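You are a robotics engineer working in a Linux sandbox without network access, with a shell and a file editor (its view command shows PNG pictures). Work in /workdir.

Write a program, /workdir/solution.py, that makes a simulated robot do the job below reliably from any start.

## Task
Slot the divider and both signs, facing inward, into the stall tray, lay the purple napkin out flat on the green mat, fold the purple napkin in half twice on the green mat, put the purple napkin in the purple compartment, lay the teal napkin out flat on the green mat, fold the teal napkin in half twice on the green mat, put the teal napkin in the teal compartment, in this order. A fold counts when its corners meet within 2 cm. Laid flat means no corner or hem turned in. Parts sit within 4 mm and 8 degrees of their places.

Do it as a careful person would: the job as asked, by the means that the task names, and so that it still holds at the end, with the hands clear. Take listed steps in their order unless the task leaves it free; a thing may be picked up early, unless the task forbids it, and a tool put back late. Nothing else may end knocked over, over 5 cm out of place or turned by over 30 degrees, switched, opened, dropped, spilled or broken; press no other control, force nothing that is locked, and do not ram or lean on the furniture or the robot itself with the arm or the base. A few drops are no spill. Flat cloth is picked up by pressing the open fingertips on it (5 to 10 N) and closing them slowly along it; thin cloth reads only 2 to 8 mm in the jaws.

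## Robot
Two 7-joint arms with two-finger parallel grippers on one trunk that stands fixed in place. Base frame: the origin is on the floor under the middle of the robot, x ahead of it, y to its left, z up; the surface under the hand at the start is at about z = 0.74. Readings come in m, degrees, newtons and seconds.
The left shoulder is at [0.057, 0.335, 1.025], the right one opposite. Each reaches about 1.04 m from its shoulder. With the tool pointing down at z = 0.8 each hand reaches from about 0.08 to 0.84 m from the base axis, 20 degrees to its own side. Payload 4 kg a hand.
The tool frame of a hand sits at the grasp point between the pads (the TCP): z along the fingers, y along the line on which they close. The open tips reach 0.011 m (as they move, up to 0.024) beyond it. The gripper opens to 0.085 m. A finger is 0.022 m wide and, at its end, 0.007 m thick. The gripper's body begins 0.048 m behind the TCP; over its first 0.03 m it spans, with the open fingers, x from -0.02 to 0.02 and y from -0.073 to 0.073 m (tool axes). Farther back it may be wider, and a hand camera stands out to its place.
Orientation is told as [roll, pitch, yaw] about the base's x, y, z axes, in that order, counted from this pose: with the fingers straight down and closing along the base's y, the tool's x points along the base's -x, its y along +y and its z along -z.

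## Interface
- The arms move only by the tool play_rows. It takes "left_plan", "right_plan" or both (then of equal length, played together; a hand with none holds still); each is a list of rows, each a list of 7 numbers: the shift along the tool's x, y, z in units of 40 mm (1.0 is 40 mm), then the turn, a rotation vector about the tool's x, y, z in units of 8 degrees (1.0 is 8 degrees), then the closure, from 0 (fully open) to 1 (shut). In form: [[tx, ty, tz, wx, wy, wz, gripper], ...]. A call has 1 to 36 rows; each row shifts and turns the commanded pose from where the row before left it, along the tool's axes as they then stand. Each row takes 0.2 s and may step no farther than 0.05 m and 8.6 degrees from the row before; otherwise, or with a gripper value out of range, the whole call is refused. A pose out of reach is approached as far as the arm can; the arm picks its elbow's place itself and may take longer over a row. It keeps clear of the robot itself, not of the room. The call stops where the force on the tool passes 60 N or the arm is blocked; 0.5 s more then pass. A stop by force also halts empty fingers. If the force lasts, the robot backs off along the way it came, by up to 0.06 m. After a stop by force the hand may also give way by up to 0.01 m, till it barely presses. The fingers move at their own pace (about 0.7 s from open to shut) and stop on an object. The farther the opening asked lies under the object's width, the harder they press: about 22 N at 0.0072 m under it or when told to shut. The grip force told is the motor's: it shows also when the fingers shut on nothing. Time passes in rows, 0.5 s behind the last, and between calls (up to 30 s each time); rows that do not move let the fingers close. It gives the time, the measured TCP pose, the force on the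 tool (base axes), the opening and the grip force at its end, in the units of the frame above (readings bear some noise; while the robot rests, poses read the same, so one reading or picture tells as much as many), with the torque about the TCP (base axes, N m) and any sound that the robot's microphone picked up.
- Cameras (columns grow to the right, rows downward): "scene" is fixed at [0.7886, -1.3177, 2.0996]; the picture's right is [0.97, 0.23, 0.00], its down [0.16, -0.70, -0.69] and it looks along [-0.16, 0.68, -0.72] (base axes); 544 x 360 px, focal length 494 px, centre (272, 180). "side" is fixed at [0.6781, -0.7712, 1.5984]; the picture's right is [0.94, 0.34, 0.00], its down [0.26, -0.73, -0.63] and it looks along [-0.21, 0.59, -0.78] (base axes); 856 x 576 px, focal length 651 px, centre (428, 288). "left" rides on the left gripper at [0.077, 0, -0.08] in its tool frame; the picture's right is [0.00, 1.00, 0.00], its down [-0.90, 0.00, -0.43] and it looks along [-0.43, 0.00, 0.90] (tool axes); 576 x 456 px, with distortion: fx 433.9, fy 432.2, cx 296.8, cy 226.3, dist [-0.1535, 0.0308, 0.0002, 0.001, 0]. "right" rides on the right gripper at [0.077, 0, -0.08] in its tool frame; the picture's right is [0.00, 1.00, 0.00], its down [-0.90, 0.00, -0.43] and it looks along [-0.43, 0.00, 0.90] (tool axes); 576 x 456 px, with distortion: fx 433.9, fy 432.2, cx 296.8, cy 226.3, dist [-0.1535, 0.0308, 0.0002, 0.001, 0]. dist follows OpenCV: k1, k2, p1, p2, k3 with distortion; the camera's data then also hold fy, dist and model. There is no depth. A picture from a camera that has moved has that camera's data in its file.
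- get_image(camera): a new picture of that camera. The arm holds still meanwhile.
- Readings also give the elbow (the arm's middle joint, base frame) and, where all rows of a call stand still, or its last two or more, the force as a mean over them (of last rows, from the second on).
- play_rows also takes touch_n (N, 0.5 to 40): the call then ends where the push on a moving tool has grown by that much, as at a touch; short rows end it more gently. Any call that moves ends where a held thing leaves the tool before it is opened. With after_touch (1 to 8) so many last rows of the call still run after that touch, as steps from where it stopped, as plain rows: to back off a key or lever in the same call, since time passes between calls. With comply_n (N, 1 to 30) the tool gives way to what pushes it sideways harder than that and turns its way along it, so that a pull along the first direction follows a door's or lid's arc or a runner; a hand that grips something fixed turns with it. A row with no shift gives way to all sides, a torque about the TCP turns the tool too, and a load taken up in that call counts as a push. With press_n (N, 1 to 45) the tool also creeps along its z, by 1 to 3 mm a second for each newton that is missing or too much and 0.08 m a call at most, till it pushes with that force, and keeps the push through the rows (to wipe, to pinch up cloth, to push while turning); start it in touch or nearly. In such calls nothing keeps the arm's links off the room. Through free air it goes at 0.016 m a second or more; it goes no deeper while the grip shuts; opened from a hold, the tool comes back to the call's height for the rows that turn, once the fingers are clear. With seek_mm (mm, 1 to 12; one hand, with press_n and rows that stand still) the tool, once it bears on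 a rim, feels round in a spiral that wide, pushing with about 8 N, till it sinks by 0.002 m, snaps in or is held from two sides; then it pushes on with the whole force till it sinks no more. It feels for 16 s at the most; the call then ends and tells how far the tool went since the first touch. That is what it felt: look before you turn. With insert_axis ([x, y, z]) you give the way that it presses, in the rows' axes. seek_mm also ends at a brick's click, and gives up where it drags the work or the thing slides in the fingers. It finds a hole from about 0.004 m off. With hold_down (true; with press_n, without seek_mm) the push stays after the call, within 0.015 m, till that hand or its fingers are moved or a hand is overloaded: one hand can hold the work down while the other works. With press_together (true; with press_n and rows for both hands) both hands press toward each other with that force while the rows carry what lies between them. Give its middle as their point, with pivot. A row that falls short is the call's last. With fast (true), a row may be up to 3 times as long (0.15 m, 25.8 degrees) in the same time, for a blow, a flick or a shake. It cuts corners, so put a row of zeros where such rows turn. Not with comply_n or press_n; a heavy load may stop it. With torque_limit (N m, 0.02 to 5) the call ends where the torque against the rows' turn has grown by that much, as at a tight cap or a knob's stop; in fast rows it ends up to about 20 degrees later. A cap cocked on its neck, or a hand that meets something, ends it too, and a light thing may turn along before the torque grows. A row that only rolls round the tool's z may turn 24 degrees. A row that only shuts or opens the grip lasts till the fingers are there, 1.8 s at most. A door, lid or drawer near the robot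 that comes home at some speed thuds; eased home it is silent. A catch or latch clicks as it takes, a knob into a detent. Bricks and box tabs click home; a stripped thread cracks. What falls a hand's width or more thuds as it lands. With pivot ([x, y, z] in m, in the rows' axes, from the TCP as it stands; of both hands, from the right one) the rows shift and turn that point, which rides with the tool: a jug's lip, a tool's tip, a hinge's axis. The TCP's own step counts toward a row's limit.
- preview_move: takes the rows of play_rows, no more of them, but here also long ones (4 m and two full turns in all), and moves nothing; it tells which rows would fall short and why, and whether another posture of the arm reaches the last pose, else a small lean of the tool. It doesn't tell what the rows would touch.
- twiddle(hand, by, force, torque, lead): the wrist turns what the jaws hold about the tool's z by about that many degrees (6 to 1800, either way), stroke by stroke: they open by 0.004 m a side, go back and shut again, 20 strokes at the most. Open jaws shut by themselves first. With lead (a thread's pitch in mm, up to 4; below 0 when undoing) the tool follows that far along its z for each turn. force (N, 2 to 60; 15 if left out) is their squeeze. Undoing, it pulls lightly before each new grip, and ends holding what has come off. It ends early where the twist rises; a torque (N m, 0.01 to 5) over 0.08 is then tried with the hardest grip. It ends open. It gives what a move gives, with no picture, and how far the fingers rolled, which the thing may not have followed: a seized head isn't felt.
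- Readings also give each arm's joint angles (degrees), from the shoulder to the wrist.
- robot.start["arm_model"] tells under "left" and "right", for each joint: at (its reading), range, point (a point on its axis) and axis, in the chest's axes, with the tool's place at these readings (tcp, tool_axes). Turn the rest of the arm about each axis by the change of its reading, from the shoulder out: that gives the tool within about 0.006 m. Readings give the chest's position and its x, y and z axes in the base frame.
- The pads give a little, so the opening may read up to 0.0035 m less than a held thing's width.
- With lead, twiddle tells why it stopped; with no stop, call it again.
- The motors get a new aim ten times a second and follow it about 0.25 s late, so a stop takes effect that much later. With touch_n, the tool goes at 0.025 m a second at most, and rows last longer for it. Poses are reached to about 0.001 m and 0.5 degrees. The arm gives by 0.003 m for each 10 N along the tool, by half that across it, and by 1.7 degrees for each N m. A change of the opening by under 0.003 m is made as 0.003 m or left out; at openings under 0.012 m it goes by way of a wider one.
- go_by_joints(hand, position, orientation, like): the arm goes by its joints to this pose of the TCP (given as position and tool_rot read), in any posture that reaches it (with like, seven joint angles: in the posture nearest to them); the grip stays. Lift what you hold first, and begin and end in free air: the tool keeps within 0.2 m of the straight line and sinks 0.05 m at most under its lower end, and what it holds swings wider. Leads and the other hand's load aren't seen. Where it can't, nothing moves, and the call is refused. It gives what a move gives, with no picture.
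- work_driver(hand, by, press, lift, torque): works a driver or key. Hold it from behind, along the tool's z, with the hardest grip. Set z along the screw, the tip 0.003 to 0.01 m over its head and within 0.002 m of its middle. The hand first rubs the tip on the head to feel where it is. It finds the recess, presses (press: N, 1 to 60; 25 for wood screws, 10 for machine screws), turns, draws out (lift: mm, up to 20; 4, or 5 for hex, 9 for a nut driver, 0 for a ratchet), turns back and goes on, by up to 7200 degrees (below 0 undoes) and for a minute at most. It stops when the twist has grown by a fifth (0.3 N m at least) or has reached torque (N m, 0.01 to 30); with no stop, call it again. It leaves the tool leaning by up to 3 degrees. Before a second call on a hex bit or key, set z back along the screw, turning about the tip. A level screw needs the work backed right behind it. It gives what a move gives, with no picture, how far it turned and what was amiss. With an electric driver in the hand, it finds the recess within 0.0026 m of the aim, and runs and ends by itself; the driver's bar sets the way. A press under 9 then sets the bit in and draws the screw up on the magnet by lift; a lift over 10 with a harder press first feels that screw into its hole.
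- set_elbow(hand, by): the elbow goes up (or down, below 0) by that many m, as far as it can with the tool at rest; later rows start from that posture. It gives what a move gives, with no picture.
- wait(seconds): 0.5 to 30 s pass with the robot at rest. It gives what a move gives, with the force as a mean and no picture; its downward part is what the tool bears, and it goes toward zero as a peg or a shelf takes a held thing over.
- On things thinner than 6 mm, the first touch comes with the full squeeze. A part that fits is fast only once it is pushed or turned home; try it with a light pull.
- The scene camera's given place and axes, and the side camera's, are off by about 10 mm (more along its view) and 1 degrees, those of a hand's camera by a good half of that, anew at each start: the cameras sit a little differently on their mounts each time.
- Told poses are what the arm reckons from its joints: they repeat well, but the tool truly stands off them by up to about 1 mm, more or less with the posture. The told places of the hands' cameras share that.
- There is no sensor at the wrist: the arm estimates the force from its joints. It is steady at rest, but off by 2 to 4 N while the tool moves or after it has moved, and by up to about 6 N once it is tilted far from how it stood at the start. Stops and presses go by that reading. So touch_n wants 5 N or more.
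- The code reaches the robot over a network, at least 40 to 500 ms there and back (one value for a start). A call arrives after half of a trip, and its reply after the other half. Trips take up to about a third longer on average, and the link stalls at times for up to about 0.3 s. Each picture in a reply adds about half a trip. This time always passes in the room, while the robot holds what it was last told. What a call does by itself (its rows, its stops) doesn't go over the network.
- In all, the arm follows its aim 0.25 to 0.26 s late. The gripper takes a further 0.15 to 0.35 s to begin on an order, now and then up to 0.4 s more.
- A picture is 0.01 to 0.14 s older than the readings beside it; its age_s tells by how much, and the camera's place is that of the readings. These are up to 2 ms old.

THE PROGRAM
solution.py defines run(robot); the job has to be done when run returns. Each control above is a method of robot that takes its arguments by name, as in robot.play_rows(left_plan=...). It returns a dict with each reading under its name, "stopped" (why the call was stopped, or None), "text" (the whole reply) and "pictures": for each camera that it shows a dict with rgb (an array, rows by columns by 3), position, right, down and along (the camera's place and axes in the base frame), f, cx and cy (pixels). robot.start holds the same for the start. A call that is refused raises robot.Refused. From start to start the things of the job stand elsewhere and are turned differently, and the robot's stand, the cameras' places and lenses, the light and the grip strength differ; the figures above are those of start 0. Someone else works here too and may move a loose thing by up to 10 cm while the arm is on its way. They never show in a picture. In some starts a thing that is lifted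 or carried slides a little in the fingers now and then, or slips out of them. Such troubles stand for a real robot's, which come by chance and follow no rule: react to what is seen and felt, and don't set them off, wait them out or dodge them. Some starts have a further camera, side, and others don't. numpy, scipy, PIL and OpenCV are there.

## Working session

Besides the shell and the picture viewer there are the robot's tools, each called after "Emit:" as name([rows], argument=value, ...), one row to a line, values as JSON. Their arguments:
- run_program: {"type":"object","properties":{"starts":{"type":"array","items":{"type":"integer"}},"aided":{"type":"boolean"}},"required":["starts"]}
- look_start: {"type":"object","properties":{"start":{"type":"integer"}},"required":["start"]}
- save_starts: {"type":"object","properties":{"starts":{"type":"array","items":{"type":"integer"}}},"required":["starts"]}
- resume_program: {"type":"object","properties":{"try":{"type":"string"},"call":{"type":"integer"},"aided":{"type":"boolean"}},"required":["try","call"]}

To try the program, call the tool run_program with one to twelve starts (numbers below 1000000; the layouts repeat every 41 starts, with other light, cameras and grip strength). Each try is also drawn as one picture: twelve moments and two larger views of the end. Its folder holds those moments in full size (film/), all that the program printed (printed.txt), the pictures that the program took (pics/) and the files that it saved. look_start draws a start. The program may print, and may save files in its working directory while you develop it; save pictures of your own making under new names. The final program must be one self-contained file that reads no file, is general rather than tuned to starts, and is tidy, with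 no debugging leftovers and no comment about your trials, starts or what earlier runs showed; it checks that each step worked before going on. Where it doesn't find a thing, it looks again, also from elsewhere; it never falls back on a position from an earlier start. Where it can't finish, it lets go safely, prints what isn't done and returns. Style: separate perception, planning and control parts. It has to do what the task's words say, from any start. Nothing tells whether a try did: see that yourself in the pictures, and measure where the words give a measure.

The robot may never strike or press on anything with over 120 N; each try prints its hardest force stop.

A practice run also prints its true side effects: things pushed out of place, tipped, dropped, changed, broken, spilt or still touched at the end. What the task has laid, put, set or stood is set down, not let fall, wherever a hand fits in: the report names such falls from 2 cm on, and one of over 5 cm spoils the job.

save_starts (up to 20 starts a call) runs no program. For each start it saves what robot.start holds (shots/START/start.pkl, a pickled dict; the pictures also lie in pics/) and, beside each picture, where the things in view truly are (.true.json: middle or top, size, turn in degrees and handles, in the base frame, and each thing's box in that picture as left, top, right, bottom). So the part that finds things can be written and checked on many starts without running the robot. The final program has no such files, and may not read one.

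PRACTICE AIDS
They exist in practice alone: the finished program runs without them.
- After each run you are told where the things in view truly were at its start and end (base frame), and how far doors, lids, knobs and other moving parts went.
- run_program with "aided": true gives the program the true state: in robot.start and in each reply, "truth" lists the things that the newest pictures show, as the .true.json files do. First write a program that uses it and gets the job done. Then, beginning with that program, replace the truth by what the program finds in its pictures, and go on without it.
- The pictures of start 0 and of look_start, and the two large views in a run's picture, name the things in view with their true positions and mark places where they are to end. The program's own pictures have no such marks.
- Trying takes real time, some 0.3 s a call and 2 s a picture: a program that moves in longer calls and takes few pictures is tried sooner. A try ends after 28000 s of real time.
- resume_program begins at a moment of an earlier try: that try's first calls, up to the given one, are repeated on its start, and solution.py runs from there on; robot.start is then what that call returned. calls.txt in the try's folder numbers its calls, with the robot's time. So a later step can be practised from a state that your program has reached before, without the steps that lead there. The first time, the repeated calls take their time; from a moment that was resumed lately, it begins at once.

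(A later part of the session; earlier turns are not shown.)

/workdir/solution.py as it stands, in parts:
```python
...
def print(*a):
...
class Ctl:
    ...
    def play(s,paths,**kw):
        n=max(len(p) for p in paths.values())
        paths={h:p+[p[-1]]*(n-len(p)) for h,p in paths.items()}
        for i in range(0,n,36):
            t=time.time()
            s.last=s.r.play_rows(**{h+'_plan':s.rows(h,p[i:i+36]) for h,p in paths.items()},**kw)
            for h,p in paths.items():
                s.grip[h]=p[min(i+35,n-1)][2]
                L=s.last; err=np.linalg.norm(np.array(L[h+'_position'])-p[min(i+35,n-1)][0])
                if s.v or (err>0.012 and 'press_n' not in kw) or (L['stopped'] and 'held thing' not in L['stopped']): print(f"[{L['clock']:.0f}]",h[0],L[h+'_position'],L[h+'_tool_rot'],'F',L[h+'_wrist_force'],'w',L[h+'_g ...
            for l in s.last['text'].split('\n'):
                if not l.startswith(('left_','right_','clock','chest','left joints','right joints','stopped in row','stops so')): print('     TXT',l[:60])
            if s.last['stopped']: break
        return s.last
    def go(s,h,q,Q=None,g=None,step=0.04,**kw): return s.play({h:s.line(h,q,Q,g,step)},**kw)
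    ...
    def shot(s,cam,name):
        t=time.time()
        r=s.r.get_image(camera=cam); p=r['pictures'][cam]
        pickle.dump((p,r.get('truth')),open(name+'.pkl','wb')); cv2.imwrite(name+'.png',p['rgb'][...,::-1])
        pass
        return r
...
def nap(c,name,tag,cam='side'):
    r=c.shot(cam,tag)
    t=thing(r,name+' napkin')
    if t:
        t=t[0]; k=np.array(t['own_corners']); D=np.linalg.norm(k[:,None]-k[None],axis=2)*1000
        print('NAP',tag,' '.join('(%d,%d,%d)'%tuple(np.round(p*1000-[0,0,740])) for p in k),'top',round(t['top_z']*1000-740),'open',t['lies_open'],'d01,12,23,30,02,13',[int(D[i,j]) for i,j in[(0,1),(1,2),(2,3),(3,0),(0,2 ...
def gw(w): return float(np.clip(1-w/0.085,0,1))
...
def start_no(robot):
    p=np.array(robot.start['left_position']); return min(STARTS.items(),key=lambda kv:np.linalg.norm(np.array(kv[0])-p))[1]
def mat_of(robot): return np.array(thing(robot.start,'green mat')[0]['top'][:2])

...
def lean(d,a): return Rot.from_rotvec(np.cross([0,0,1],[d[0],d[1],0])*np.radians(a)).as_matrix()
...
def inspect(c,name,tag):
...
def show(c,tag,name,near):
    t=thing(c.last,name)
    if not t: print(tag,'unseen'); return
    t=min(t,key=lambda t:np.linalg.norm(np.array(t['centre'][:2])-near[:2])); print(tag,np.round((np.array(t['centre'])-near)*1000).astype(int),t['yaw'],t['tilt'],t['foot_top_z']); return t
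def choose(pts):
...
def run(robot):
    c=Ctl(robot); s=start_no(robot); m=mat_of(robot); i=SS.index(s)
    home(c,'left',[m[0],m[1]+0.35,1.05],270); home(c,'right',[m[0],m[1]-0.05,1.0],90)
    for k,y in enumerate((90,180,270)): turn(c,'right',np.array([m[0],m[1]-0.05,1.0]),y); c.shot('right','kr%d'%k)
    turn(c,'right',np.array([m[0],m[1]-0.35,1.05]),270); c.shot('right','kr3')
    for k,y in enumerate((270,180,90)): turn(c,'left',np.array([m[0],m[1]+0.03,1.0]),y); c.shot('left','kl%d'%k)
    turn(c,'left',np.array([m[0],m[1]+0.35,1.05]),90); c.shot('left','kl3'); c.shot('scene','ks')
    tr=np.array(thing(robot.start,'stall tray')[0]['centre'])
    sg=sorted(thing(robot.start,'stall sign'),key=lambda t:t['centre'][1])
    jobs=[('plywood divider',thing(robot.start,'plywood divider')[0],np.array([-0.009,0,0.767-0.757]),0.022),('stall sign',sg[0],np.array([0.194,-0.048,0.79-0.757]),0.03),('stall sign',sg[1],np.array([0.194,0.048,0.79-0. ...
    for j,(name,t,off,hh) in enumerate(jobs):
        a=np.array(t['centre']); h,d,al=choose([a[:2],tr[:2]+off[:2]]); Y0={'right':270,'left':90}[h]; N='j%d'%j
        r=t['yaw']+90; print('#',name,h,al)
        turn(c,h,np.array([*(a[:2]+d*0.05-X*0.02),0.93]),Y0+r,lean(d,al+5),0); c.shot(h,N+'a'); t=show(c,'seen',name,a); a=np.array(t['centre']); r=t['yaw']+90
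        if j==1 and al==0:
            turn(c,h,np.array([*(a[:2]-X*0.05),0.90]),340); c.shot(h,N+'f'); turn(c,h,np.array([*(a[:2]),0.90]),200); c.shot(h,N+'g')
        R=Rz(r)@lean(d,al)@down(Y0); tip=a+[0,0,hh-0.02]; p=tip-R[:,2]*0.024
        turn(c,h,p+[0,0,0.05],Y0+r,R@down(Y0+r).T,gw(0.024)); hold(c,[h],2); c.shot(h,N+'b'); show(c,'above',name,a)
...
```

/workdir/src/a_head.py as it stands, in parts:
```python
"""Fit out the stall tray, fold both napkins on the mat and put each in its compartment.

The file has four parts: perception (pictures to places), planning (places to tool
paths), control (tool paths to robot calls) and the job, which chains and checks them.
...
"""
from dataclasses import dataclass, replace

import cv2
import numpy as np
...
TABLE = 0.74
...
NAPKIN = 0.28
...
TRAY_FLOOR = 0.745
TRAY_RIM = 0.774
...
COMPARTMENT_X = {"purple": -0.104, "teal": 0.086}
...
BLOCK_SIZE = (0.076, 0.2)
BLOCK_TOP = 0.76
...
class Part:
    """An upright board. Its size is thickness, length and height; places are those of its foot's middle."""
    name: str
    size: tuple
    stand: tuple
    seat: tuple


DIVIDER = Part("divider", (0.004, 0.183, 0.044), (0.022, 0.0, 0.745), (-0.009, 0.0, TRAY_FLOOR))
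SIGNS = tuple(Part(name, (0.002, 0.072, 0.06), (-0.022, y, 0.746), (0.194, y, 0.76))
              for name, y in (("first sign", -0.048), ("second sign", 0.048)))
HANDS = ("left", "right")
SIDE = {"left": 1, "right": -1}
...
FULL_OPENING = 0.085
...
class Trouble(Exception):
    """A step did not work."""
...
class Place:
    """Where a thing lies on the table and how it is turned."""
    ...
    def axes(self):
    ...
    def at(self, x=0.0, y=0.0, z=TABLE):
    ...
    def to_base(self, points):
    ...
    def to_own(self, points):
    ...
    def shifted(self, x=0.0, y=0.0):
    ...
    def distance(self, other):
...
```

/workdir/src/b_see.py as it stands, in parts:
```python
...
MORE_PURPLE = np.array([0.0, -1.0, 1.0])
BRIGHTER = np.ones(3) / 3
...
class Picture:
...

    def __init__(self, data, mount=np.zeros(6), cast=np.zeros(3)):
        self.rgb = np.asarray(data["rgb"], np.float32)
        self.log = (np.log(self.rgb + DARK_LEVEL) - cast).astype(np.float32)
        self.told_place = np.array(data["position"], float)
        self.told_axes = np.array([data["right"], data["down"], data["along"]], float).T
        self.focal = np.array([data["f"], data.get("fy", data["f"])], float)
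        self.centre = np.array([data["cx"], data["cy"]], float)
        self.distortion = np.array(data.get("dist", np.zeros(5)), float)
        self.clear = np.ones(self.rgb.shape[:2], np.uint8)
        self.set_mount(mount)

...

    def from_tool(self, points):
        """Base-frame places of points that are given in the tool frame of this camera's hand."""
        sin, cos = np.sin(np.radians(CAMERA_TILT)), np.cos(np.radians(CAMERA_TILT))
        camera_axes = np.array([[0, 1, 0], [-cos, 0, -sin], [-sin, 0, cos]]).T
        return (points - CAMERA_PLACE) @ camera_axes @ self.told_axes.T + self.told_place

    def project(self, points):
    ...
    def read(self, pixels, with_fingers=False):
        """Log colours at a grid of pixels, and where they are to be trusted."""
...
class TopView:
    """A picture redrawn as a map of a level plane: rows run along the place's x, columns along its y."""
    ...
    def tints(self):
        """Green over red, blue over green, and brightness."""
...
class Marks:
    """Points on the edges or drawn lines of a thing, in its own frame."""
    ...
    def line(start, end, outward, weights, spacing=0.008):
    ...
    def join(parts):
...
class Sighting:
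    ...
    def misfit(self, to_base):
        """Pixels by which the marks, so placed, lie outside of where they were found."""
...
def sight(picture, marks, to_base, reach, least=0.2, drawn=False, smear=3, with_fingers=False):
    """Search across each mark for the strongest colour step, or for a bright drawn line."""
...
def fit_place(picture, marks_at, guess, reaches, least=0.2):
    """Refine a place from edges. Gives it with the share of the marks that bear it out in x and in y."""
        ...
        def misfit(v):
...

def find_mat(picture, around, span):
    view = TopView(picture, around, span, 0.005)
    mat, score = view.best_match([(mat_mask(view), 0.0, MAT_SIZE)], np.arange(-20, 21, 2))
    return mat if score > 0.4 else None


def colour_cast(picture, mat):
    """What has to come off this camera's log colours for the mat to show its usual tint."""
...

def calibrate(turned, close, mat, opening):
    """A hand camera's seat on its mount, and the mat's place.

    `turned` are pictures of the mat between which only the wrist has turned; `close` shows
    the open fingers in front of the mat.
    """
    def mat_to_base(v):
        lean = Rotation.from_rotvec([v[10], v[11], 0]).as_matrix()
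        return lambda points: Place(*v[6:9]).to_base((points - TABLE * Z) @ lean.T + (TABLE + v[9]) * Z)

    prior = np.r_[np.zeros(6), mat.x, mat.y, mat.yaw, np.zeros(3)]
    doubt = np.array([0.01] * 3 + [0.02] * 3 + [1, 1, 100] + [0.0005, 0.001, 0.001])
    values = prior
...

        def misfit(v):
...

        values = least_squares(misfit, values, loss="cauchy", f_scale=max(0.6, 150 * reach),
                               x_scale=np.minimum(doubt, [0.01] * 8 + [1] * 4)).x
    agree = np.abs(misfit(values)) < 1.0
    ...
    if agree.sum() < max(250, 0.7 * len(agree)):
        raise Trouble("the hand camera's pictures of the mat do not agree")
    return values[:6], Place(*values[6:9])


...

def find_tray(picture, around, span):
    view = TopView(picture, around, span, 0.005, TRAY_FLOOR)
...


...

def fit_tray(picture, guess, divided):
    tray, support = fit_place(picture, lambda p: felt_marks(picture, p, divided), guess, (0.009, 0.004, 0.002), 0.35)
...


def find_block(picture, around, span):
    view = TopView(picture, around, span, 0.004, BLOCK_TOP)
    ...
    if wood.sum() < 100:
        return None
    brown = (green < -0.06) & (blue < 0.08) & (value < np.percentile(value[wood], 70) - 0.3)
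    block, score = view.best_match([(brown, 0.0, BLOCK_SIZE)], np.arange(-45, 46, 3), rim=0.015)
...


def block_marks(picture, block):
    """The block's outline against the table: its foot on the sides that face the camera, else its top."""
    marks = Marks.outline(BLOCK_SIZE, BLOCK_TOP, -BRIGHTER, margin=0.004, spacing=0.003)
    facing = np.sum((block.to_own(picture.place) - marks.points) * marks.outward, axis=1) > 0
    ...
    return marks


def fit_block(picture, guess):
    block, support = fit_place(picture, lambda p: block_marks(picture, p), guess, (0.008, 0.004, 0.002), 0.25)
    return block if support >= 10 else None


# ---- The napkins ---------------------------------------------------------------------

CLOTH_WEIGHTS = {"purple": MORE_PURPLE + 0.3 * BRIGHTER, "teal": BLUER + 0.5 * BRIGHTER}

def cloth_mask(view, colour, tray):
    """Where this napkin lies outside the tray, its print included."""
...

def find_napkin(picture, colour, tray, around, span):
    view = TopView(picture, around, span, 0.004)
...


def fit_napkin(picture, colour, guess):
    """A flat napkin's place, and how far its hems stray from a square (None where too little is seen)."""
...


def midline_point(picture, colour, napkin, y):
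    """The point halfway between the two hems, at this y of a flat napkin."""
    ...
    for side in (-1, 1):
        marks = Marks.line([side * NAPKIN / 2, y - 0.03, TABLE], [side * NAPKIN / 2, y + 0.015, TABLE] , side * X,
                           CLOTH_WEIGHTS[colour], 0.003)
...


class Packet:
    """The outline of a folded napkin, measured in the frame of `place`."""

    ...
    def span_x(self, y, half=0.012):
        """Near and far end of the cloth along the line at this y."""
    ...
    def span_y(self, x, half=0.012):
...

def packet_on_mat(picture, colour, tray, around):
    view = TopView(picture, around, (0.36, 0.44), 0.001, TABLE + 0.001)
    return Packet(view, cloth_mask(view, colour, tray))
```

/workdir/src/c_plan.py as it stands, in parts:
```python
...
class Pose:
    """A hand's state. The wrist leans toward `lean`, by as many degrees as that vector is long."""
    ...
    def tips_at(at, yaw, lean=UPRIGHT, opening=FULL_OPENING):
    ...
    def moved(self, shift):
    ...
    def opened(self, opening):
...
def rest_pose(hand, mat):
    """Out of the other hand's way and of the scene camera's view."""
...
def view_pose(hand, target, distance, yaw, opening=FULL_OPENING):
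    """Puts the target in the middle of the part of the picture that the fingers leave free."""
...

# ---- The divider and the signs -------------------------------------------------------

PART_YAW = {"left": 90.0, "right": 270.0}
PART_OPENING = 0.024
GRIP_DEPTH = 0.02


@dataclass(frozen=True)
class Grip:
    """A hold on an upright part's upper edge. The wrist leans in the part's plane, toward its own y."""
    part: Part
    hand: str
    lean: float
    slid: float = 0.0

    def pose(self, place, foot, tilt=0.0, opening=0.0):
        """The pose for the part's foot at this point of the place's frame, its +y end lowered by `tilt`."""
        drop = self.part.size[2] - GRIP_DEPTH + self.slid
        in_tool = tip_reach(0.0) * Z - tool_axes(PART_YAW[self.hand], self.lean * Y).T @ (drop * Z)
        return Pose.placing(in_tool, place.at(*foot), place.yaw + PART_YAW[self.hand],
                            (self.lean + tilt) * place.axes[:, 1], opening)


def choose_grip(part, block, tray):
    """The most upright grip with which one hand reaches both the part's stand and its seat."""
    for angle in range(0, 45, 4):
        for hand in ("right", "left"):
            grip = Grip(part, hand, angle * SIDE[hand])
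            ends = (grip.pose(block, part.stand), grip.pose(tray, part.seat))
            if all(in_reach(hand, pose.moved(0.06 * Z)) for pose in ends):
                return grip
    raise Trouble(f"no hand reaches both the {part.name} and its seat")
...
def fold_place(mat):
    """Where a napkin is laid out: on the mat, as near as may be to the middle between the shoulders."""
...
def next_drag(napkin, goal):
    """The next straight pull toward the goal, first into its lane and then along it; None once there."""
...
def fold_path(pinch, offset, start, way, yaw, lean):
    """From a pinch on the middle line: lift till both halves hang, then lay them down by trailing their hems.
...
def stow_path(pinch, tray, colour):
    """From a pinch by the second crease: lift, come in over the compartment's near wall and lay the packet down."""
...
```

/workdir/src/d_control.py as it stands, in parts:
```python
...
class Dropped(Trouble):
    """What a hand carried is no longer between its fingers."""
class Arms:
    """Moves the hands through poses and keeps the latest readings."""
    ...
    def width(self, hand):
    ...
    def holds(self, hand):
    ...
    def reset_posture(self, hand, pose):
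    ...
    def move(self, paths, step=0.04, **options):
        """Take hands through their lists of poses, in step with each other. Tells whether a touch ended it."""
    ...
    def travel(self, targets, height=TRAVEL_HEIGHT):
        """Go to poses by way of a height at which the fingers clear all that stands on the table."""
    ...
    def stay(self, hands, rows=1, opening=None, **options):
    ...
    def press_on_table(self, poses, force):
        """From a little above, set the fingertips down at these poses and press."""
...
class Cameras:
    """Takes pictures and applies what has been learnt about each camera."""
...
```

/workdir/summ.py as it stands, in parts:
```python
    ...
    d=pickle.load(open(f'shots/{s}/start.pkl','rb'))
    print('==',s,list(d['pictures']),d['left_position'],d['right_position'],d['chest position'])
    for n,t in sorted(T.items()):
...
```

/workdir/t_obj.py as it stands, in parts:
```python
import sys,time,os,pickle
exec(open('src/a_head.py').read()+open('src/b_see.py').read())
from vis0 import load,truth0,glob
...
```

View /workdir/v/a.png

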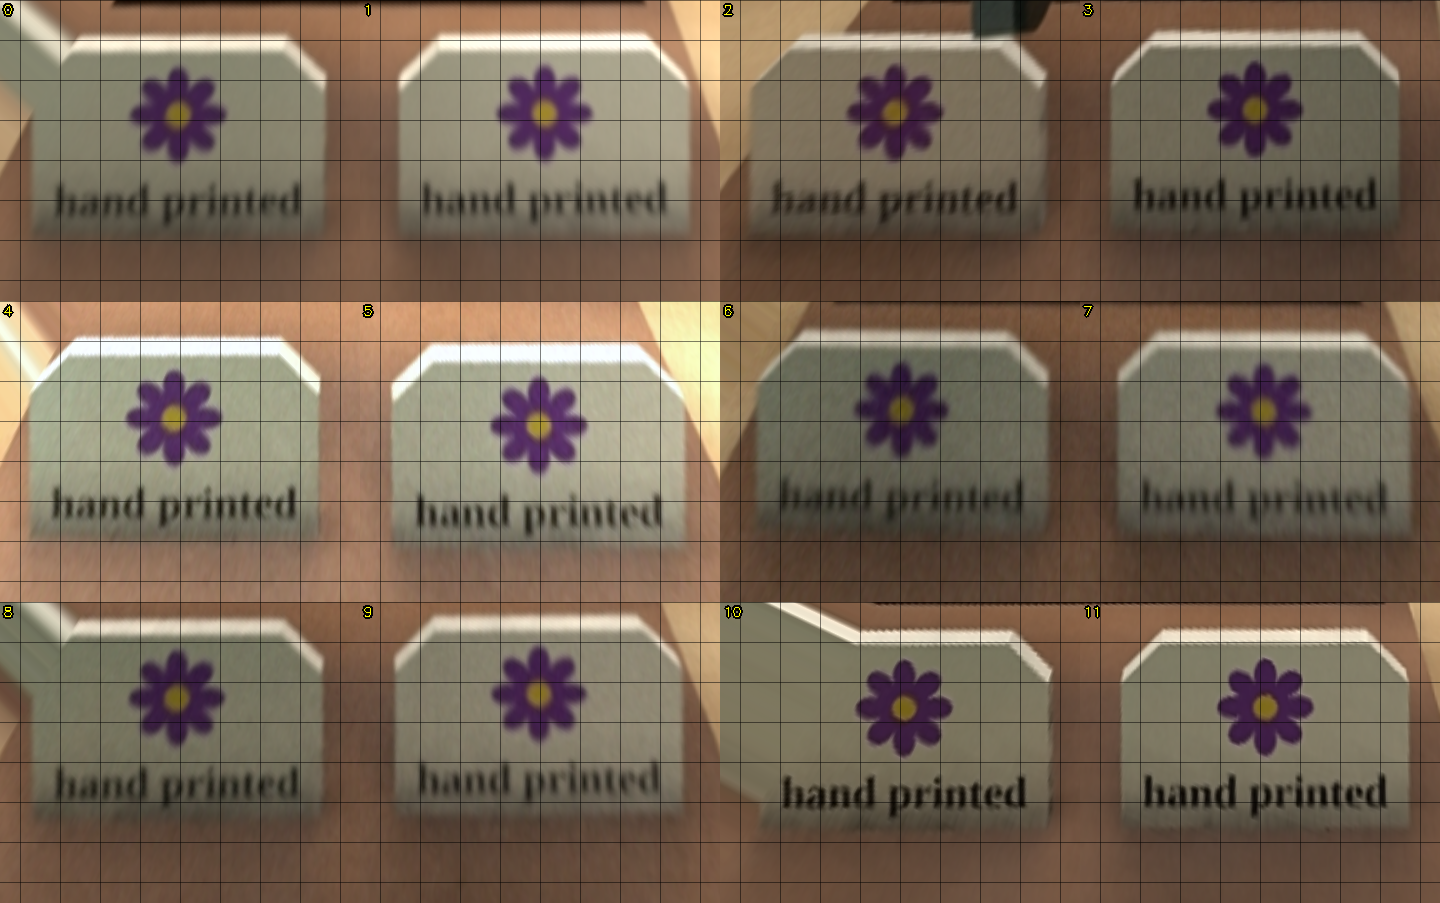

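```bash
cd /workdir; python - <<'E'
p='src/b_see.py'; s=open(p).read()
s=s.replace('''    def from_tool(self, points):''','''    def hide(self, points):
        """Leave out what a body with these corners covers."""
        hull = cv2.convexHull(self.project(points).astype(np.int32))
        cv2.fillConvexPoly(self.clear, hull, 0)
        cv2.polylines(self.clear, [hull], True, 0, 30)

    def from_tool(self, points):''')
s=s.replace('''        lean = Rotation.from_rotvec([v[10], v[11], 0]).as_matrix()
        return lambda points: Place(*v[6:9]).to_base((points - TABLE * Z) @ lean.T + (TABLE + v[9]) * Z)

    prior = np.r_[np.zeros(6), mat.x, mat.y, mat.yaw, np.zeros(3)]
    doubt = np.array([0.01] * 3 + [0.02] * 3 + [1, 1, 100] + [0.0005, 0.001, 0.001])''','''        lean = Rotation.from_rotvec([v[9], v[10], 0]).as_matrix()
        return lambda points: Place(*v[6:9]).to_base((points - TABLE * Z) @ lean.T + TABLE * Z)

    prior = np.r_[np.zeros(6), mat.x, mat.y, mat.yaw, np.zeros(2)]
    doubt = np.array([0.01] * 3 + [0.02] * 3 + [1, 1, 100] + [0.001, 0.001])''')
s=s.replace("[0.01] * 8 + [1] * 4","[0.01] * 8 + [1] * 3")
s=s.replace('''# ---- The napkins ---------------------------------------------------------------------

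CLOTH''','''# ---- The divider and the signs -------------------------------------------------------

FLOWER_HEIGHT = 0.0425


def sign_offset(picture, place, foot):
    """How far along and above this foot point a sign stands, by the flower on its -x face; None if none shows."""
    y, z = np.meshgrid(np.arange(-0.03, 0.03, 0.0005), np.arange(-0.025, 0.035, 0.0005))
    face = np.stack([np.full_like(y, -0.001), y, z + FLOWER_HEIGHT], axis=-1) + foot
    log, seen = picture.read(picture.project(place.to_base(face)))
    flower = seen & (cv2.GaussianBlur(log @ MORE_PURPLE, (0, 0), 1.5) > 0.2)
    if not 400 < flower.sum() < 2000:
        return None
    return np.array([y[flower].mean(), z[flower].mean()])


def divider_rise(picture, tray):
    """How high the divider's ends stand over their places, by how much purple felt it hides from the teal side."""
    x, top, rises = DIVIDER.seat[0] - DIVIDER.size[0] / 2, DIVIDER.seat[2] + DIVIDER.size[2], []
    for side in (-1, 1):
        marks = Marks.line([x, side * 0.02, top], [x, side * 0.065, top], Z, -MORE_PURPLE, 0.003)
        edge = sight(picture, marks, tray.to_base, 0.05, 0.3)
        if len(edge.scale) < 5:
            return None
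        rises.append(-np.median(edge.misfit(tray.to_base) / edge.scale))
    return np.array(rises)


# ---- The napkins ---------------------------------------------------------------------

CLOTH''')
s=s.replace("y + 0.015, TABLE] , side","y + 0.015, TABLE], side")
s=s.replace('''class Packet:''','''def still_lies(picture, colour, tray, napkin, near):
    """Whether, around this point, the cloth is where a flat napkin at that place would have it."""
    view = TopView(picture, Place(*near[:2]), (0.2, 0.2), 0.002)
    inset = NAPKIN / 2 - np.abs(napkin.to_own(view.points)[..., :2]).max(axis=-1)
    cloth = cloth_mask(view, colour, tray)
    inside, outside = view.seen & (inset > 0.005) & (inset < 0.04), view.seen & (inset < -0.005) & (inset > -0.04)
    return (inside & ~cloth).sum() <= 0.15 * inside.sum() and (outside & cloth).sum() <= 0.15 * outside.sum()


class Packet:''')
s=s.replace('''def packet_on_mat(picture, colour, tray, around):
    view = TopView(picture, around, (0.36, 0.44), 0.001, TABLE + 0.001)
    return Packet(view, cloth_mask(view, colour, tray))''','''def packet_on_mat(picture, colour, tray, around):
    """A folded napkin, in a frame at its middle whose y runs along its long hems."""
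    def outline(place):
        view = TopView(picture, place, (0.36, 0.44), 0.001, TABLE + 0.001)
        return Packet(view, cloth_mask(view, colour, tray))

    packet = outline(around)
    packet = outline(Place(*packet.middle[:2], around.yaw))
    base = 0.32 * np.ptp(packet.span_y(0.0))
    slope = (packet.span_x(-base)[0] - packet.span_x(base)[0]) / (2 * base)
    return outline(Place(*packet.middle[:2], around.yaw + np.degrees(np.arctan(slope))))


def packet_in_tray(picture, colour, tray):
    view = TopView(picture, tray.shifted(COMPARTMENT_X[colour]), (0.18, 0.176), 0.001, TRAY_FLOOR + 0.003)
    green, blue, _ = view.tints()
    if colour == "purple":
        mask = (blue > 0.08) & (blue < 0.4)
    else:
        mask = (green > 0.12) & (green < 0.62) & (blue > -0.12)
    return Packet(view, mask & view.seen)''')
open(p,'w').write(s)
p='src/a_head.py'; s=open(p).read()
s=s.replace('''    seat: tuple
''','''    seat: tuple

    def corners(self, foot):
        return np.array([[x, y, z] for x in (-0.5, 0.5) for y in (-0.5, 0.5) for z in (0, 1)]) * self.size + foot
''')
open(p,'w').write(s)
E
cat > src/e_job.py <<'E'

# ======================================================================================
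# The job
# ======================================================================================

class Bench:
    """The robot at the table, with what it last saw of the things on it."""

    def __init__(self, robot):
        self.arms, self.cameras = Arms(robot), Cameras(robot)
        self.mat = self.tray = self.block = None
        self.divided = False

    def set_up(self):
        self.mat = self._in_fixed_pictures(find_mat, Place(0.55, 0.05), (1.0, 1.7))
        for hand in sorted(HANDS, key=lambda h: -SIDE[h] * self.arms.pose(h).point[1]):
            self.arms.reset_posture(hand, rest_pose(hand, self.mat or Place(0.45, 0.0)))
        self.mat = self.search("mat", find_mat, Place(0.55, 0.05), (1.0, 1.7))
        for hand in HANDS:
            self._calibrate(hand)
        for name in self.cameras.fixed:
            self.cameras.casts[name] = colour_cast(self.cameras.picture(name), self.mat)
        self.tray = self.search("tray", find_tray, self.mat, (0.8, 1.3))
        self.block = self.search("block of parts", find_block, self.mat.shifted(0.1), (0.7, 0.7))

    def _calibrate(self, hand):
        for _ in range(2):
            middle, pictures = self.mat.at(0.0, 0.04 * SIDE[hand], 1.0), []
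            poses = [Pose(middle, yaw, UPRIGHT, FULL_OPENING) for yaw in (90.0, 180.0, 270.0)]
            for pose in poses[::-SIDE[hand]] + [Pose(self.mat.at(z=0.86), 270.0, UPRIGHT, FULL_OPENING)]:
                self.arms.go(hand, pose, pose)
                pictures.append(self.cameras.picture(hand))
            found = calibrate(pictures[:-1], pictures[-1], self.mat, self.arms.width(hand))
            self.rest(hand)
            if found:
                self.cameras.mounts[hand], self.mat = found
                self.cameras.casts[hand] = colour_cast(pictures[1], self.mat)
                return
            self.mat = self.search("mat", find_mat, self.mat, (0.8, 0.8))
        raise Trouble(f"the {hand} camera's pictures of the mat do not agree")

    def rest(self, *hands):
        for hand in hands:
            pose = rest_pose(hand, self.mat).opened(0.0 if self.arms.holds(hand) else FULL_OPENING)
            if np.linalg.norm(self.arms.pose(hand).point - pose.point) > 0.02:
                self.arms.travel({hand: pose})

    def make_room_for(self, hand):
        self.rest(*(other for other in HANDS if other != hand))

    def _in_fixed_pictures(self, find, around, span):
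        for name in self.cameras.fixed:
            place = find(self.cameras.picture(name), around, span)
            if place:
                return place
        return None

    def search(self, name, find, around, span):
        """A rough place from the fixed cameras, or else from the hands' cameras held high."""
        if self.cameras.mounts:
            self.rest(*HANDS)
        place = self._in_fixed_pictures(find, around, span)
        for hand in HANDS:
            for x, y in ((0.45, 0.35), (0.6, 0.3), (0.55, 0.05)):
                if place:
                    return place
                self.rest(*(other for other in HANDS if other != hand and self.mat))
                spot = Place(x, y * SIDE[hand])
                self.arms.travel({hand: view_pose(hand, spot.at(), 0.48, 270.0, self.arms.openings[hand])})
                place = find(self.cameras.picture(hand), spot, (0.9, 0.9))
        if not place:
            raise Trouble(f"the {name} is not to be found")
        return place

    def locate(self, name, hand, guess, find, fit, yaw, distance):
        """Look down on a thing, following it if it has been moved, and give its exact place and the picture."""
        self.make_room_for(hand)
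        for attempt in range(5):
            opening = 0.0 if self.arms.holds(hand) else FULL_OPENING
            self.arms.travel({hand: view_pose(hand, guess.at(), distance + 0.02 * attempt, yaw, opening)})
            picture = self.cameras.picture(hand)
            rough = find(picture, guess, (0.7, 0.7))
            place = rough and rough.distance(guess) < 0.04 and fit(picture, rough)
            if place:
                return place, picture
            guess = rough or self.search(name, find, guess, (0.8, 0.8))
        raise Trouble(f"the {name} cannot be made out")

    def locate_tray(self, hand):
        self.tray, _ = self.locate("tray", hand, self.tray, find_tray, partial(fit_tray, divided=self.divided),
                                   PART_YAW[hand], 0.38)

    def locate_block(self, hand):
        self.block, _ = self.locate("block of parts", hand, self.block, find_block, fit_block,
                                    self.block.yaw + PART_YAW[hand], 0.34)


class Fitter:
    """Takes the divider and the signs from the block to their seats in the tray."""

    def __init__(self, bench):
        self.bench, self.arms, self.cameras = bench, bench.arms, bench.cameras

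    def fit(self, part):
        grip = self._take(part)
        for _ in range(4):
            self._bring_over_seat(grip)
            if (self._slot_divider if part is DIVIDER else self._slot_sign)(grip):
                break
            self.arms.shift([grip.hand], 0.04 * Z, step=0.01)
        else:
            raise Trouble(f"the {part.name} does not go into its slot")
        self._release(grip)
        self.bench.divided = True
        self._check_seat(grip)

    def _take(self, part):
        bench, arms = self.bench, self.arms
        for _ in range(3):
            hand = choose_grip(part, bench.block, bench.tray).hand
            bench.locate_block(hand)
            grip = choose_grip(part, bench.block, bench.tray)
            pose = grip.pose(bench.block, part.stand, opening=PART_OPENING)
            if grip.hand != hand:
                continue
            arms.travel({hand: pose.moved(0.04 * Z)})
            if not block_still_stands(self.cameras.picture(hand), bench.block):
                continue
            if not arms.go(hand, pose, step=0.01, touch_n=10):
                arms.go(hand, pose)
                arms.stay([hand], opening=0.0)
                arms.stay([hand], 2)
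                if arms.holds(hand) and arms.width(hand) < part.size[0] + 0.003:
                    arms.shift([hand], 0.02 * Z, step=0.007)
                    return grip
                arms.stay([hand], opening=PART_OPENING)
            arms.shift([hand], 0.05 * Z, step=0.015)
        raise Trouble(f"the {part.name} cannot be gripped")

    def _bring_over_seat(self, grip):
        """Hover with the part's foot a little over the rim, and take the tray's place from close by."""
        bench, hand = self.bench, grip.hand
        foot = np.array([*grip.part.seat[:2], TRAY_RIM + 0.06])
        for _ in range(3):
            pose = grip.pose(bench.tray, foot)
            self.arms.travel({hand: pose}, height=pose.point[2])
            self._check_held(grip)
            picture = self.cameras.picture(hand)
            picture.hide(bench.tray.to_base(grip.part.corners(foot)))
            tray = fit_tray(picture, bench.tray, bench.divided)
            if tray:
                bench.tray = tray
                return
            bench.locate_tray(hand)
        raise Trouble("the tray cannot be made out from over the seat")

    def _check_held(self, grip):
        if not self.arms.holds(grip.hand):
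            raise Dropped(f"the {grip.part.name} has slipped out of the fingers")

    def _lower(self, grip, foot, tilt=0.0, force=8):
        """Go down by feel; gives how far short of that foot point the part has stopped."""
        pose = grip.pose(self.bench.tray, foot, tilt)
        self._check_held(grip)
        self.arms.go(grip.hand, pose, step=0.004, touch_n=force)
        self._check_held(grip)
        return self.arms.pose(grip.hand).point[2] - pose.point[2]

    def _slot_divider(self, grip):
        """Tilted, one lower corner goes into its channel first; the other follows once it is clear of its wall."""
        x, tilt, tray = DIVIDER.seat[0], 3.5, self.bench.tray
        hover = grip.pose(tray, (x, -0.002, TRAY_RIM + 0.025), tilt)
        self.arms.go(grip.hand, hover, hover, step=0.02)
        short = self._lower(grip, (x, -0.002, TRAY_RIM - 0.002), tilt)
        if short > 0.002:
            grip = replace(grip, slid=short + 0.003)
        self.arms.go(grip.hand, *(grip.pose(tray, (x, y, TRAY_RIM - 0.002), tilt) for y in (-0.002, 0.002)), step=0.004)
        if self._lower(grip, (x, 0.002, TRAY_RIM - 0.011), tilt, force=10) > 0.003:
            return False
        self.arms.go(grip.hand, grip.pose(tray, (x, 0.001, TRAY_RIM - 0.012)), step=0.004)
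        return self._lower(grip, (x, 0.0005, TRAY_FLOOR - 0.005), force=12) < 0.012

    def _slot_sign(self, grip):
        x, y, z = grip.part.seat
        hover = grip.pose(self.bench.tray, (x, y, TRAY_RIM + 0.02))
        self.arms.go(grip.hand, hover, hover, step=0.02)
        if self._lower(grip, (x, y, z - 0.004)) < 0.014:
            return True
        before = self.arms.pose(grip.hand)
        self.arms.stay([grip.hand], 2, press_n=10, seek_mm=4, insert_axis=(before.axes.T @ -Z).tolist())
        self._check_held(grip)
        return before.point[2] - self.arms.pose(grip.hand).point[2] > 0.007

    def _release(self, grip):
        self.arms.stay([grip.hand], 1, opening=0.02)
        self.arms.stay([grip.hand], 1)
        self.arms.shift([grip.hand], 0.06 * Z, step=0.02)

    def _check_seat(self, grip):
        bench, part = self.bench, grip.part
        for _ in range(2):
            pose = view_pose(grip.hand, bench.tray.at(0.08), 0.33, PART_YAW[grip.hand])
            self.arms.travel({grip.hand: pose})
            picture = self.cameras.picture(grip.hand)
            tray = fit_tray(picture, bench.tray, divided=True)
            if not tray:
                bench.locate_tray(grip.hand)
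                continue
            bench.tray = tray
            offset = divider_rise(picture, tray) if part is DIVIDER else sign_offset(picture, tray, part.seat)
            if offset is not None and np.abs(offset).max() < 0.006:
                return
        raise Trouble(f"the {part.name} is not seen in its seat")


class Folder:
    """Lays one napkin out, folds it twice and puts it away."""

    def __init__(self, bench, colour):
        self.bench, self.arms, self.cameras, self.colour = bench, bench.arms, bench.cameras, colour
        self.napkin = self.packet = None

    # ---- Laying out

    def lay_out(self):
        self.napkin = self.bench.search(f"{self.colour} napkin", self._find, self.bench.mat, (1.2, 1.4))
        for _ in range(6):
            self._look_at_napkin()
            drag = next_drag(self.napkin, fold_place(self.bench.mat))
            if drag is None:
                return
            self.arms.travel({"left": drag.start.moved(0.04 * Z)})
            if self._undisturbed("left"):
                self.arms.press_on_table({"left": drag.start}, 8.5)
                self.arms.drag("left", drag.end, 8.5)
                self.arms.shift(["left"], 0.06 * Z)
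                shift = drag.end.tips - drag.start.tips
                self.napkin = Place(self.napkin.x + shift[0], self.napkin.y + shift[1], self.bench.mat.yaw)
        raise Trouble(f"the {self.colour} napkin does not come to lie on the mat")

    def _find(self, picture, around, span):
        return find_napkin(picture, self.colour, self.bench.tray, around, span)

    def _look_at_napkin(self):
        self.napkin, picture = self.bench.locate(f"{self.colour} napkin", "left", self.napkin, self._find,
                                                 partial(fit_napkin, colour=self.colour), 270.0, 0.42)
        if hem_stray(picture, self.colour, self.napkin) > 0.012:
            raise Trouble(f"the {self.colour} napkin does not lie flat")

    def _undisturbed(self, hand):
        return still_lies(self.cameras.picture(hand), self.colour, self.bench.tray, self.napkin, self.arms.pose(hand).point)

    # ---- Folding

    def fold_once(self):
        pinches = self._pinch_middle_line()
        goal = fold_place(self.bench.mat)
        start, way = goal.at(-0.13), self.napkin.axes[:, 0]
        self._lay_down({hand: fold_path(pinch, SIDE[hand] * PINCH_SPREAD * self.napkin.axes[:, 1], start, way, pinch.yaw, 22)
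                        for hand, pinch in pinches.items()})
        self._look_at_packet(goal.shifted(0.05))
        self._check_packet((NAPKIN / 2, NAPKIN))

    def _pinch_middle_line(self):
        arms = self.arms
        for _ in range(3):
            spots = {hand: self.napkin.at(0.0, SIDE[hand] * PINCH_SPREAD) for hand in HANDS}
            yaws = {hand: self.napkin.yaw + 180 + 90 * SIDE[hand] for hand in HANDS}
            for hand in HANDS:
                arms.travel({hand: Pose(spots[hand] + [0, 0.03 * SIDE[hand], 0.19], yaws[hand], UPRIGHT, FULL_OPENING)})
                spots[hand] = midline_point(self.cameras.picture(hand), self.colour, self.napkin, SIDE[hand] * PINCH_SPREAD)
            pinches = {hand: Pose.tips_at(spots[hand], yaws[hand], opening=FIRST_PINCH[0]) for hand in HANDS}
            arms.move({hand: [pose.moved(0.04 * Z)] for hand, pose in pinches.items()})
            if all(self._undisturbed(hand) for hand in HANDS):
                break
            self.lay_out()
        else:
            raise Trouble(f"the {self.colour} napkin does not stay in place")
        for opening in FIRST_PINCH:
            pinches = {hand: Pose.tips_at(spots[hand], yaws[hand], opening=opening) for hand in HANDS}
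            arms.press_on_table(pinches, 12)
            arms.pinch(HANDS, 12, pace=FULL_OPENING)
            if all(arms.holds(hand) for hand in HANDS):
                return pinches
            arms.stay(HANDS, opening=CLOTH_RELEASE)
            arms.shift(HANDS, 0.035 * Z, step=0.02)
        raise Trouble(f"the {self.colour} napkin cannot be pinched up")

    def fold_twice(self):
        place, mat = self.packet.place, self.bench.mat
        x = self.packet.span_x(0.0)[0] + 0.055
        y = np.mean(self.packet.span_y(x - 0.025)) + SECOND_BIAS
        pinch = Pose.tips_at(place.at(x, y), place.yaw + 180, opening=SECOND_PINCH)
        self._pinch(pinch, pace=0.012)
        self._lay_down({"right": fold_path(pinch, np.zeros(3), mat.at(0.03, 0.17), -mat.axes[:, 1], mat.yaw + 180, 30)})
        self._look_at_packet(mat.shifted(0.04, -0.01))
        self._check_packet((NAPKIN / 2, NAPKIN / 2))

    def _pinch(self, pose, pace):
        self.arms.travel({"right": pose.moved(0.04 * Z)})
        self.arms.press_on_table({"right": pose}, 10)
        self.arms.pinch(["right"], 10, pace)
        if not self.arms.holds("right"):
            raise Trouble(f"the folded {self.colour} napkin cannot be pinched up")

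    def _lay_down(self, paths):
        """Play each hand's stages together, checking the hold until the fingers open."""
        for stage, step in enumerate((0.015, 0.02, 0.012, 0.007, 0.03)[:len(paths["right"])]):
            self.arms.move({hand: path[stage] for hand, path in paths.items()}, step=step)
            if stage < 2 and not all(self.arms.holds(hand) for hand in paths):
                raise Dropped(f"the {self.colour} napkin has slipped out of the fingers")

    def _look_at_packet(self, around):
        self.bench.make_room_for("right")
        for _ in range(3):
            self.arms.travel({"right": view_pose("right", around.at(), 0.31, 180.0)})
            self.packet = packet_on_mat(self.cameras.picture("right"), self.colour, self.bench.tray, around)
            if self.packet.whole:
                return
            around = Place(*self.packet.middle[:2], around.yaw)
        raise Trouble(f"the folded {self.colour} napkin cannot be made out")

    def _check_packet(self, size):
        spans = np.array([np.ptp(self.packet.span_x(0.0)), np.ptp(self.packet.span_y(-0.03))])
        if np.any(spans > np.array(size) + 0.015) or np.any(spans < np.array(size) - 0.04):
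            raise Trouble(f"the {self.colour} napkin's corners do not meet")

    # ---- Putting away

    def put_away(self):
        bench = self.bench
        bench.locate_tray("right")
        self._look_at_packet(self.packet.place)
        place = self.packet.place
        x = self.packet.span_x(0.03)[0] + 0.062
        pinch = Pose.tips_at(place.at(x, self.packet.span_y(x)[0] + STOW_INSET), place.yaw + 180, opening=0.04)
        self._pinch(pinch, pace=0.006)
        self._lay_down({"right": stow_path(pinch, bench.tray, self.colour)})
        self.arms.travel({"right": view_pose("right", bench.tray.at(COMPARTMENT_X[self.colour]), 0.3, 180.0)})
        if packet_in_tray(self.cameras.picture("right"), self.colour, bench.tray).area < 0.008:
            raise Trouble(f"the {self.colour} napkin is not seen in its compartment")


FIRST_PINCH = (0.030, 0.056, 0.085)
SECOND_PINCH = 0.057
SECOND_BIAS = 0.001
STOW_INSET = 0.008


def let_go(bench):
    """Set down whatever is held by feel, open the fingers and take the hands clear."""
    arms = bench.arms
    for hand in HANDS:
        if arms.holds(hand):
            arms.shift([hand], (TABLE + 0.03 - arms.pose(hand).point[2]) * Z, step=0.005, touch_n=6)
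            arms.stay([hand], opening=PART_OPENING)
    if bench.mat:
        bench.rest(*HANDS)


def run(robot):
    bench = Bench(robot)
    fitter = Fitter(bench)
    steps = [("find the things on the table", bench.set_up)]
    steps += [(f"slot the {part.name} into the tray", partial(fitter.fit, part)) for part in (DIVIDER, *SIGNS)]
    for colour in COMPARTMENT_X:
        folder = Folder(bench, colour)
        steps += [(f"lay the {colour} napkin out on the mat", folder.lay_out),
                  (f"fold the {colour} napkin in half", folder.fold_once),
                  (f"fold the {colour} napkin in half again", folder.fold_twice),
                  (f"put the {colour} napkin in its compartment", folder.put_away)]
    try:
        while steps:
            steps[0][1]()
            steps.pop(0)
    except (Trouble, robot.Refused) as trouble:
        print(f"Stopped: {trouble}. Not done: {'; '.join(name for name, _ in steps)}.")
    try:
        let_go(bench)
    except (Trouble, robot.Refused) as trouble:
        print(f"The hands are not clear: {trouble}.")
E
python - <<'E'
p='/workdir/src/b_see.py'; s=open(p).read()
a=s.index('def fit_napkin'); b=s.index('def midline_point')
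s=s[:a]+'''def hem_marks(colour):
    return Marks.outline((NAPKIN, NAPKIN), TABLE, CLOTH_WEIGHTS[colour], spacing=0.005)


def fit_napkin(picture, guess, colour):
    napkin, support = fit_place(picture, lambda _: hem_marks(colour), guess, (0.008, 0.005, 0.004), 0.2)
    return napkin if support >= 15 else None


def hem_stray(picture, colour, napkin):
    """How far a napkin's hems stray from a flat square."""
    hems = sight(picture, hem_marks(colour), napkin.to_base, 0.03, 0.2)
    return float(np.percentile(np.abs(hems.misfit(napkin.to_base) / hems.scale), 90))


'''+s[b:]
s=s.replace('''        raise Trouble("the hand camera's pictures of the mat do not agree")
''','''        return None
''')
s=s.replace('''    return block if support >= 10 else None
''','''    return block if support >= 10 else None


def block_still_stands(picture, block):
    return True
''')
s=s.replace("Marks.outline(BLOCK_SIZE, BLOCK_TOP, -BRIGHTER,","Marks.outline(BLOCK_SIZE, BLOCK_TOP, MORE_PURPLE - 0.5 * BRIGHTER,")
open(p,'w').write(s)
p='/workdir/src/a_head.py'; s=open(p).read()
s=s.replace("from dataclasses import dataclass, replace\n","from dataclasses import dataclass, replace\nfrom functools import partial\n")
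open(p,'w').write(s)
E
cat > src/z_dev.py <<'E'

# ---------------- development hook ----------------
import os, pickle, traceback, inspect, time
np.set_printoptions(suppress=True, precision=1, linewidth=200)
class D: r=None; last={}; truth=[]; n=0; start=0; pic=None; tag=''; seen={}
def log(*a):
    with open('log.txt','a') as f: f.write('[%3.0f] '%D.last.get('clock',0)+' '.join(str(x) for x in a)+'\n')
class Proxy:
    def __init__(s,r): s.r=r; s.start=r.start; s.Refused=r.Refused; D.last=r.start; s.note(r.start)
    def note(s,o):
        D.last=o
        if o.get('truth'):
            for t in o['truth']: D.seen[t['name']]=[]
            for t in o['truth']: D.seen[t['name']].append(t)
    def __getattr__(s,k):
        def f(**kw):
            o=getattr(s.r,k)(**kw); s.note(o); D.n+=1
            if k=='get_image':
                c=kw['camera']; who=[fr.function for fr in inspect.stack(0)[2:5]]; who=[w for w in who if w not in('w','f','g','locate','<genexpr>')][0].strip('_')
                D.pic='%03d_%s_%s'%(D.n,c[0:2],who); d=dict(o['pictures'][c])
                pickle.dump((d,o.get('truth'),{x:o[x] for x in o if x not in('pictures','truth','text')},D.bench.cameras.mounts.get(c),D.bench.cameras.casts.get(c),D.tag),open(D.pic+'.pkl','wb')); cv2.imwrite(D.pic+'.png',d['rgb'][...,::-1])
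            elif o['stopped'] and 'changed by' not in o['stopped']: log('   stop',D.n,o['stopped'][:70])
            if 'out of reach' in o['text']: log('   REACH',D.n,[fr.function for fr in inspect.stack(0)[3:6]])
            return o
        return f
def true(name,near=None):
    t=D.seen.get(name)
    if t: return t[0] if near is None else min(t,key=lambda t:np.linalg.norm(np.array(t['centre'][:2])-near[:2]))
def true_place(name):
    if name=='block':
        sg=[t for t in D.seen.get('stall sign',[]) if abs(t['foot_top_z'][0]-0.746)<0.002 and t['tilt']<5]
        if not sg: return None
        t=max(sg,key=lambda t:t['centre'][1]); return Place(*t['centre'][:2],t['yaw']+90).shifted(0.022,-0.048)
    t=true(name)
    if not t: return None
    if 'napkin' in name:
        k=np.array(t['own_corners'])[:,:2]; d=k[3]-k[0]+k[2]-k[1]; return Place(*k.mean(0),np.degrees(np.arctan2(d[1],d[0])))
    return Place(*t.get('centre',t.get('top'))[:2],(t['yaw']+180)%180-90)
def perr(p,t): return None if p is None else 'n/a' if t is None else np.array([(p.x-t.x)*1000,(p.y-t.y)*1000,p.yaw-t.yaw])
def wrap(name,after,cls=None):
    g=getattr(cls,name) if cls else globals()[name]
    def w(*a,**k):
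        r=g(*a,**k); o=after(r,*a,**k); return r if o is None else o[0]
    setattr(cls,name,w) if cls else globals().__setitem__(name,w)
def watch(fn,name,tol,quiet):
    def after(r,*a,**k):
        n=name or (k.get('colour') or [x for x in a if isinstance(x,str)][0])+' napkin'; t=true_place(n); e=perr(r,t)
        bad=r is None or (t is not None and np.hypot(*e[:2])>tol)
        if bad or not quiet: log('  ',fn,D.pic[:6],e,'BAD' if bad else '')
        if bad and HELP and t is not None: return (t,)
    wrap(fn,after)
def corners(c):
    t=true(c+' napkin')
    if not t: return ''
    k=np.array(t['own_corners']); Dm=np.linalg.norm(k[:,None]-k[None],axis=2)*1000; d=np.sort(Dm[np.triu_indices(4,1)])
    return ' '.join('(%d,%d,%d)'%(*((p[:2]-k[:,:2].mean(0))*1000),p[2]*1000-740) for p in k)+' top %d open %.2f'%(t['top_z']*1000-740,t['lies_open'])+' GAP %d'%(d[-1] if d[-1]<200 else d[1])
def hooks():
    watch('find_mat','green mat',50,1); watch('find_tray','stall tray',50,1); watch('find_block','block',50,1); watch('find_napkin',None,50,1)
    watch('fit_tray','stall tray',3,0); watch('fit_block','block',3,0); watch('fit_napkin',None,6,0)
    wrap('calibrate',lambda r,*a:log('cal',r and (r[0][:3]*1000,np.degrees(r[0][3:]),perr(r[1],true_place('green mat')))))
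    for fn in('sign_offset','divider_rise','hem_stray'):
        wrap(fn,lambda r,*a,fn=fn:(log('  ',fn,D.pic[:6],None if r is None else np.round(r*1000,1)),((np.zeros(2) if fn!='hem_stray' else 0,) if HELP else None))[1])
    for fn in('still_lies','block_still_stands'):
        wrap(fn,lambda r,*a,fn=fn:None if r else (log('  ',fn,D.pic[:6],'NO'),(True,) if HELP else None)[1])
    wrap('midline_point',lambda r,p,c,n,y:log('   mid',true_place(c+' napkin') and np.round(true_place(c+' napkin').to_own(r)[0]*1000,1)))
    wrap('_lower',lambda r,s,g,foot,*a,**k:log('   lower to %.0f short %.1f'%(foot[2]*1000,r*1000),D.last[g.hand+'_wrist_force']),Fitter)
    def held(r,s,g):
        t=true('plywood divider' if g.part is DIVIDER else 'stall sign',s.arms.pose(g.hand).point); T=true_place('stall tray')
        if t and T: log('   over',g.hand,g.lean,(T.to_own(np.array(t['centre']))-[*g.part.seat[:2],TRAY_RIM+0.06+g.part.size[2]/2])*1000,'tilt',t['tilt'])
    wrap('_bring_over_seat',held,Fitter)
    def seat(r,s,part):
        T=true_place('stall tray'); t=true('plywood divider' if part is DIVIDER else 'stall sign',s.bench.tray.at(*part.seat))
        if t and T: log('SEAT',part.name,(T.to_own(np.array(t['centre']))-part.seat-Z*part.size[2]/2)*1000,t['yaw'],t['tilt'])
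    wrap('fit',seat,Fitter)
    wrap('pinch',lambda r,s,h,*a,**k:log('   pinch',[s.width(x) for x in h]),Arms)
    for fn in('lay_out','fold_once','fold_twice','put_away'):
        def make(fn):
            g=getattr(Folder,fn)
            def w(s):
                D.tag=s.colour+' '+fn
                try: g(s)
                finally: log(fn.upper(),s.colour,corners(s.colour),*(('span',np.array([np.ptp(s.packet.span_x(0.0)),np.ptp(s.packet.span_y(-0.03))])*1000,'yaw %.1f'%s.packet.place.yaw) if s.packet and 'fold' in fn else ()))
            setattr(Folder,fn,w)
        make(fn)
    wrap('packet_in_tray',lambda r,*a:log('   in tray area',round(r.area,4)))
    wrap('__init__',lambda r,s,robot:setattr(D,'bench',s),Bench)
_run=run
def run(robot):
    log(os.getcwd()); hooks(); t=time.time()
    D.start=int(abs(robot.start['left_position'][0]*1e4+robot.start['right_position'][1]*1e4))
    try: variant(robot); _run(Proxy(robot))
    except Exception: log(traceback.format_exc()[-900:])
    log('END real %.0f'%(time.time()-t))
E
cat > var.py <<'E'
HELP=True
def variant(robot): pass
E
cat > build.sh <<'E'
cd /workdir; cat src/[a-e]_*.py > solution.py
[ "$1" = dev ] && cat src/z_dev.py ${2:-var.py} >> solution.py
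python -m pyflakes solution.py 2>/dev/null; python -c "import solution"
E
chmod +x build.sh; ./build.sh dev; wc solution.py
```

```text
 1408  7078 65527 solution.py
```

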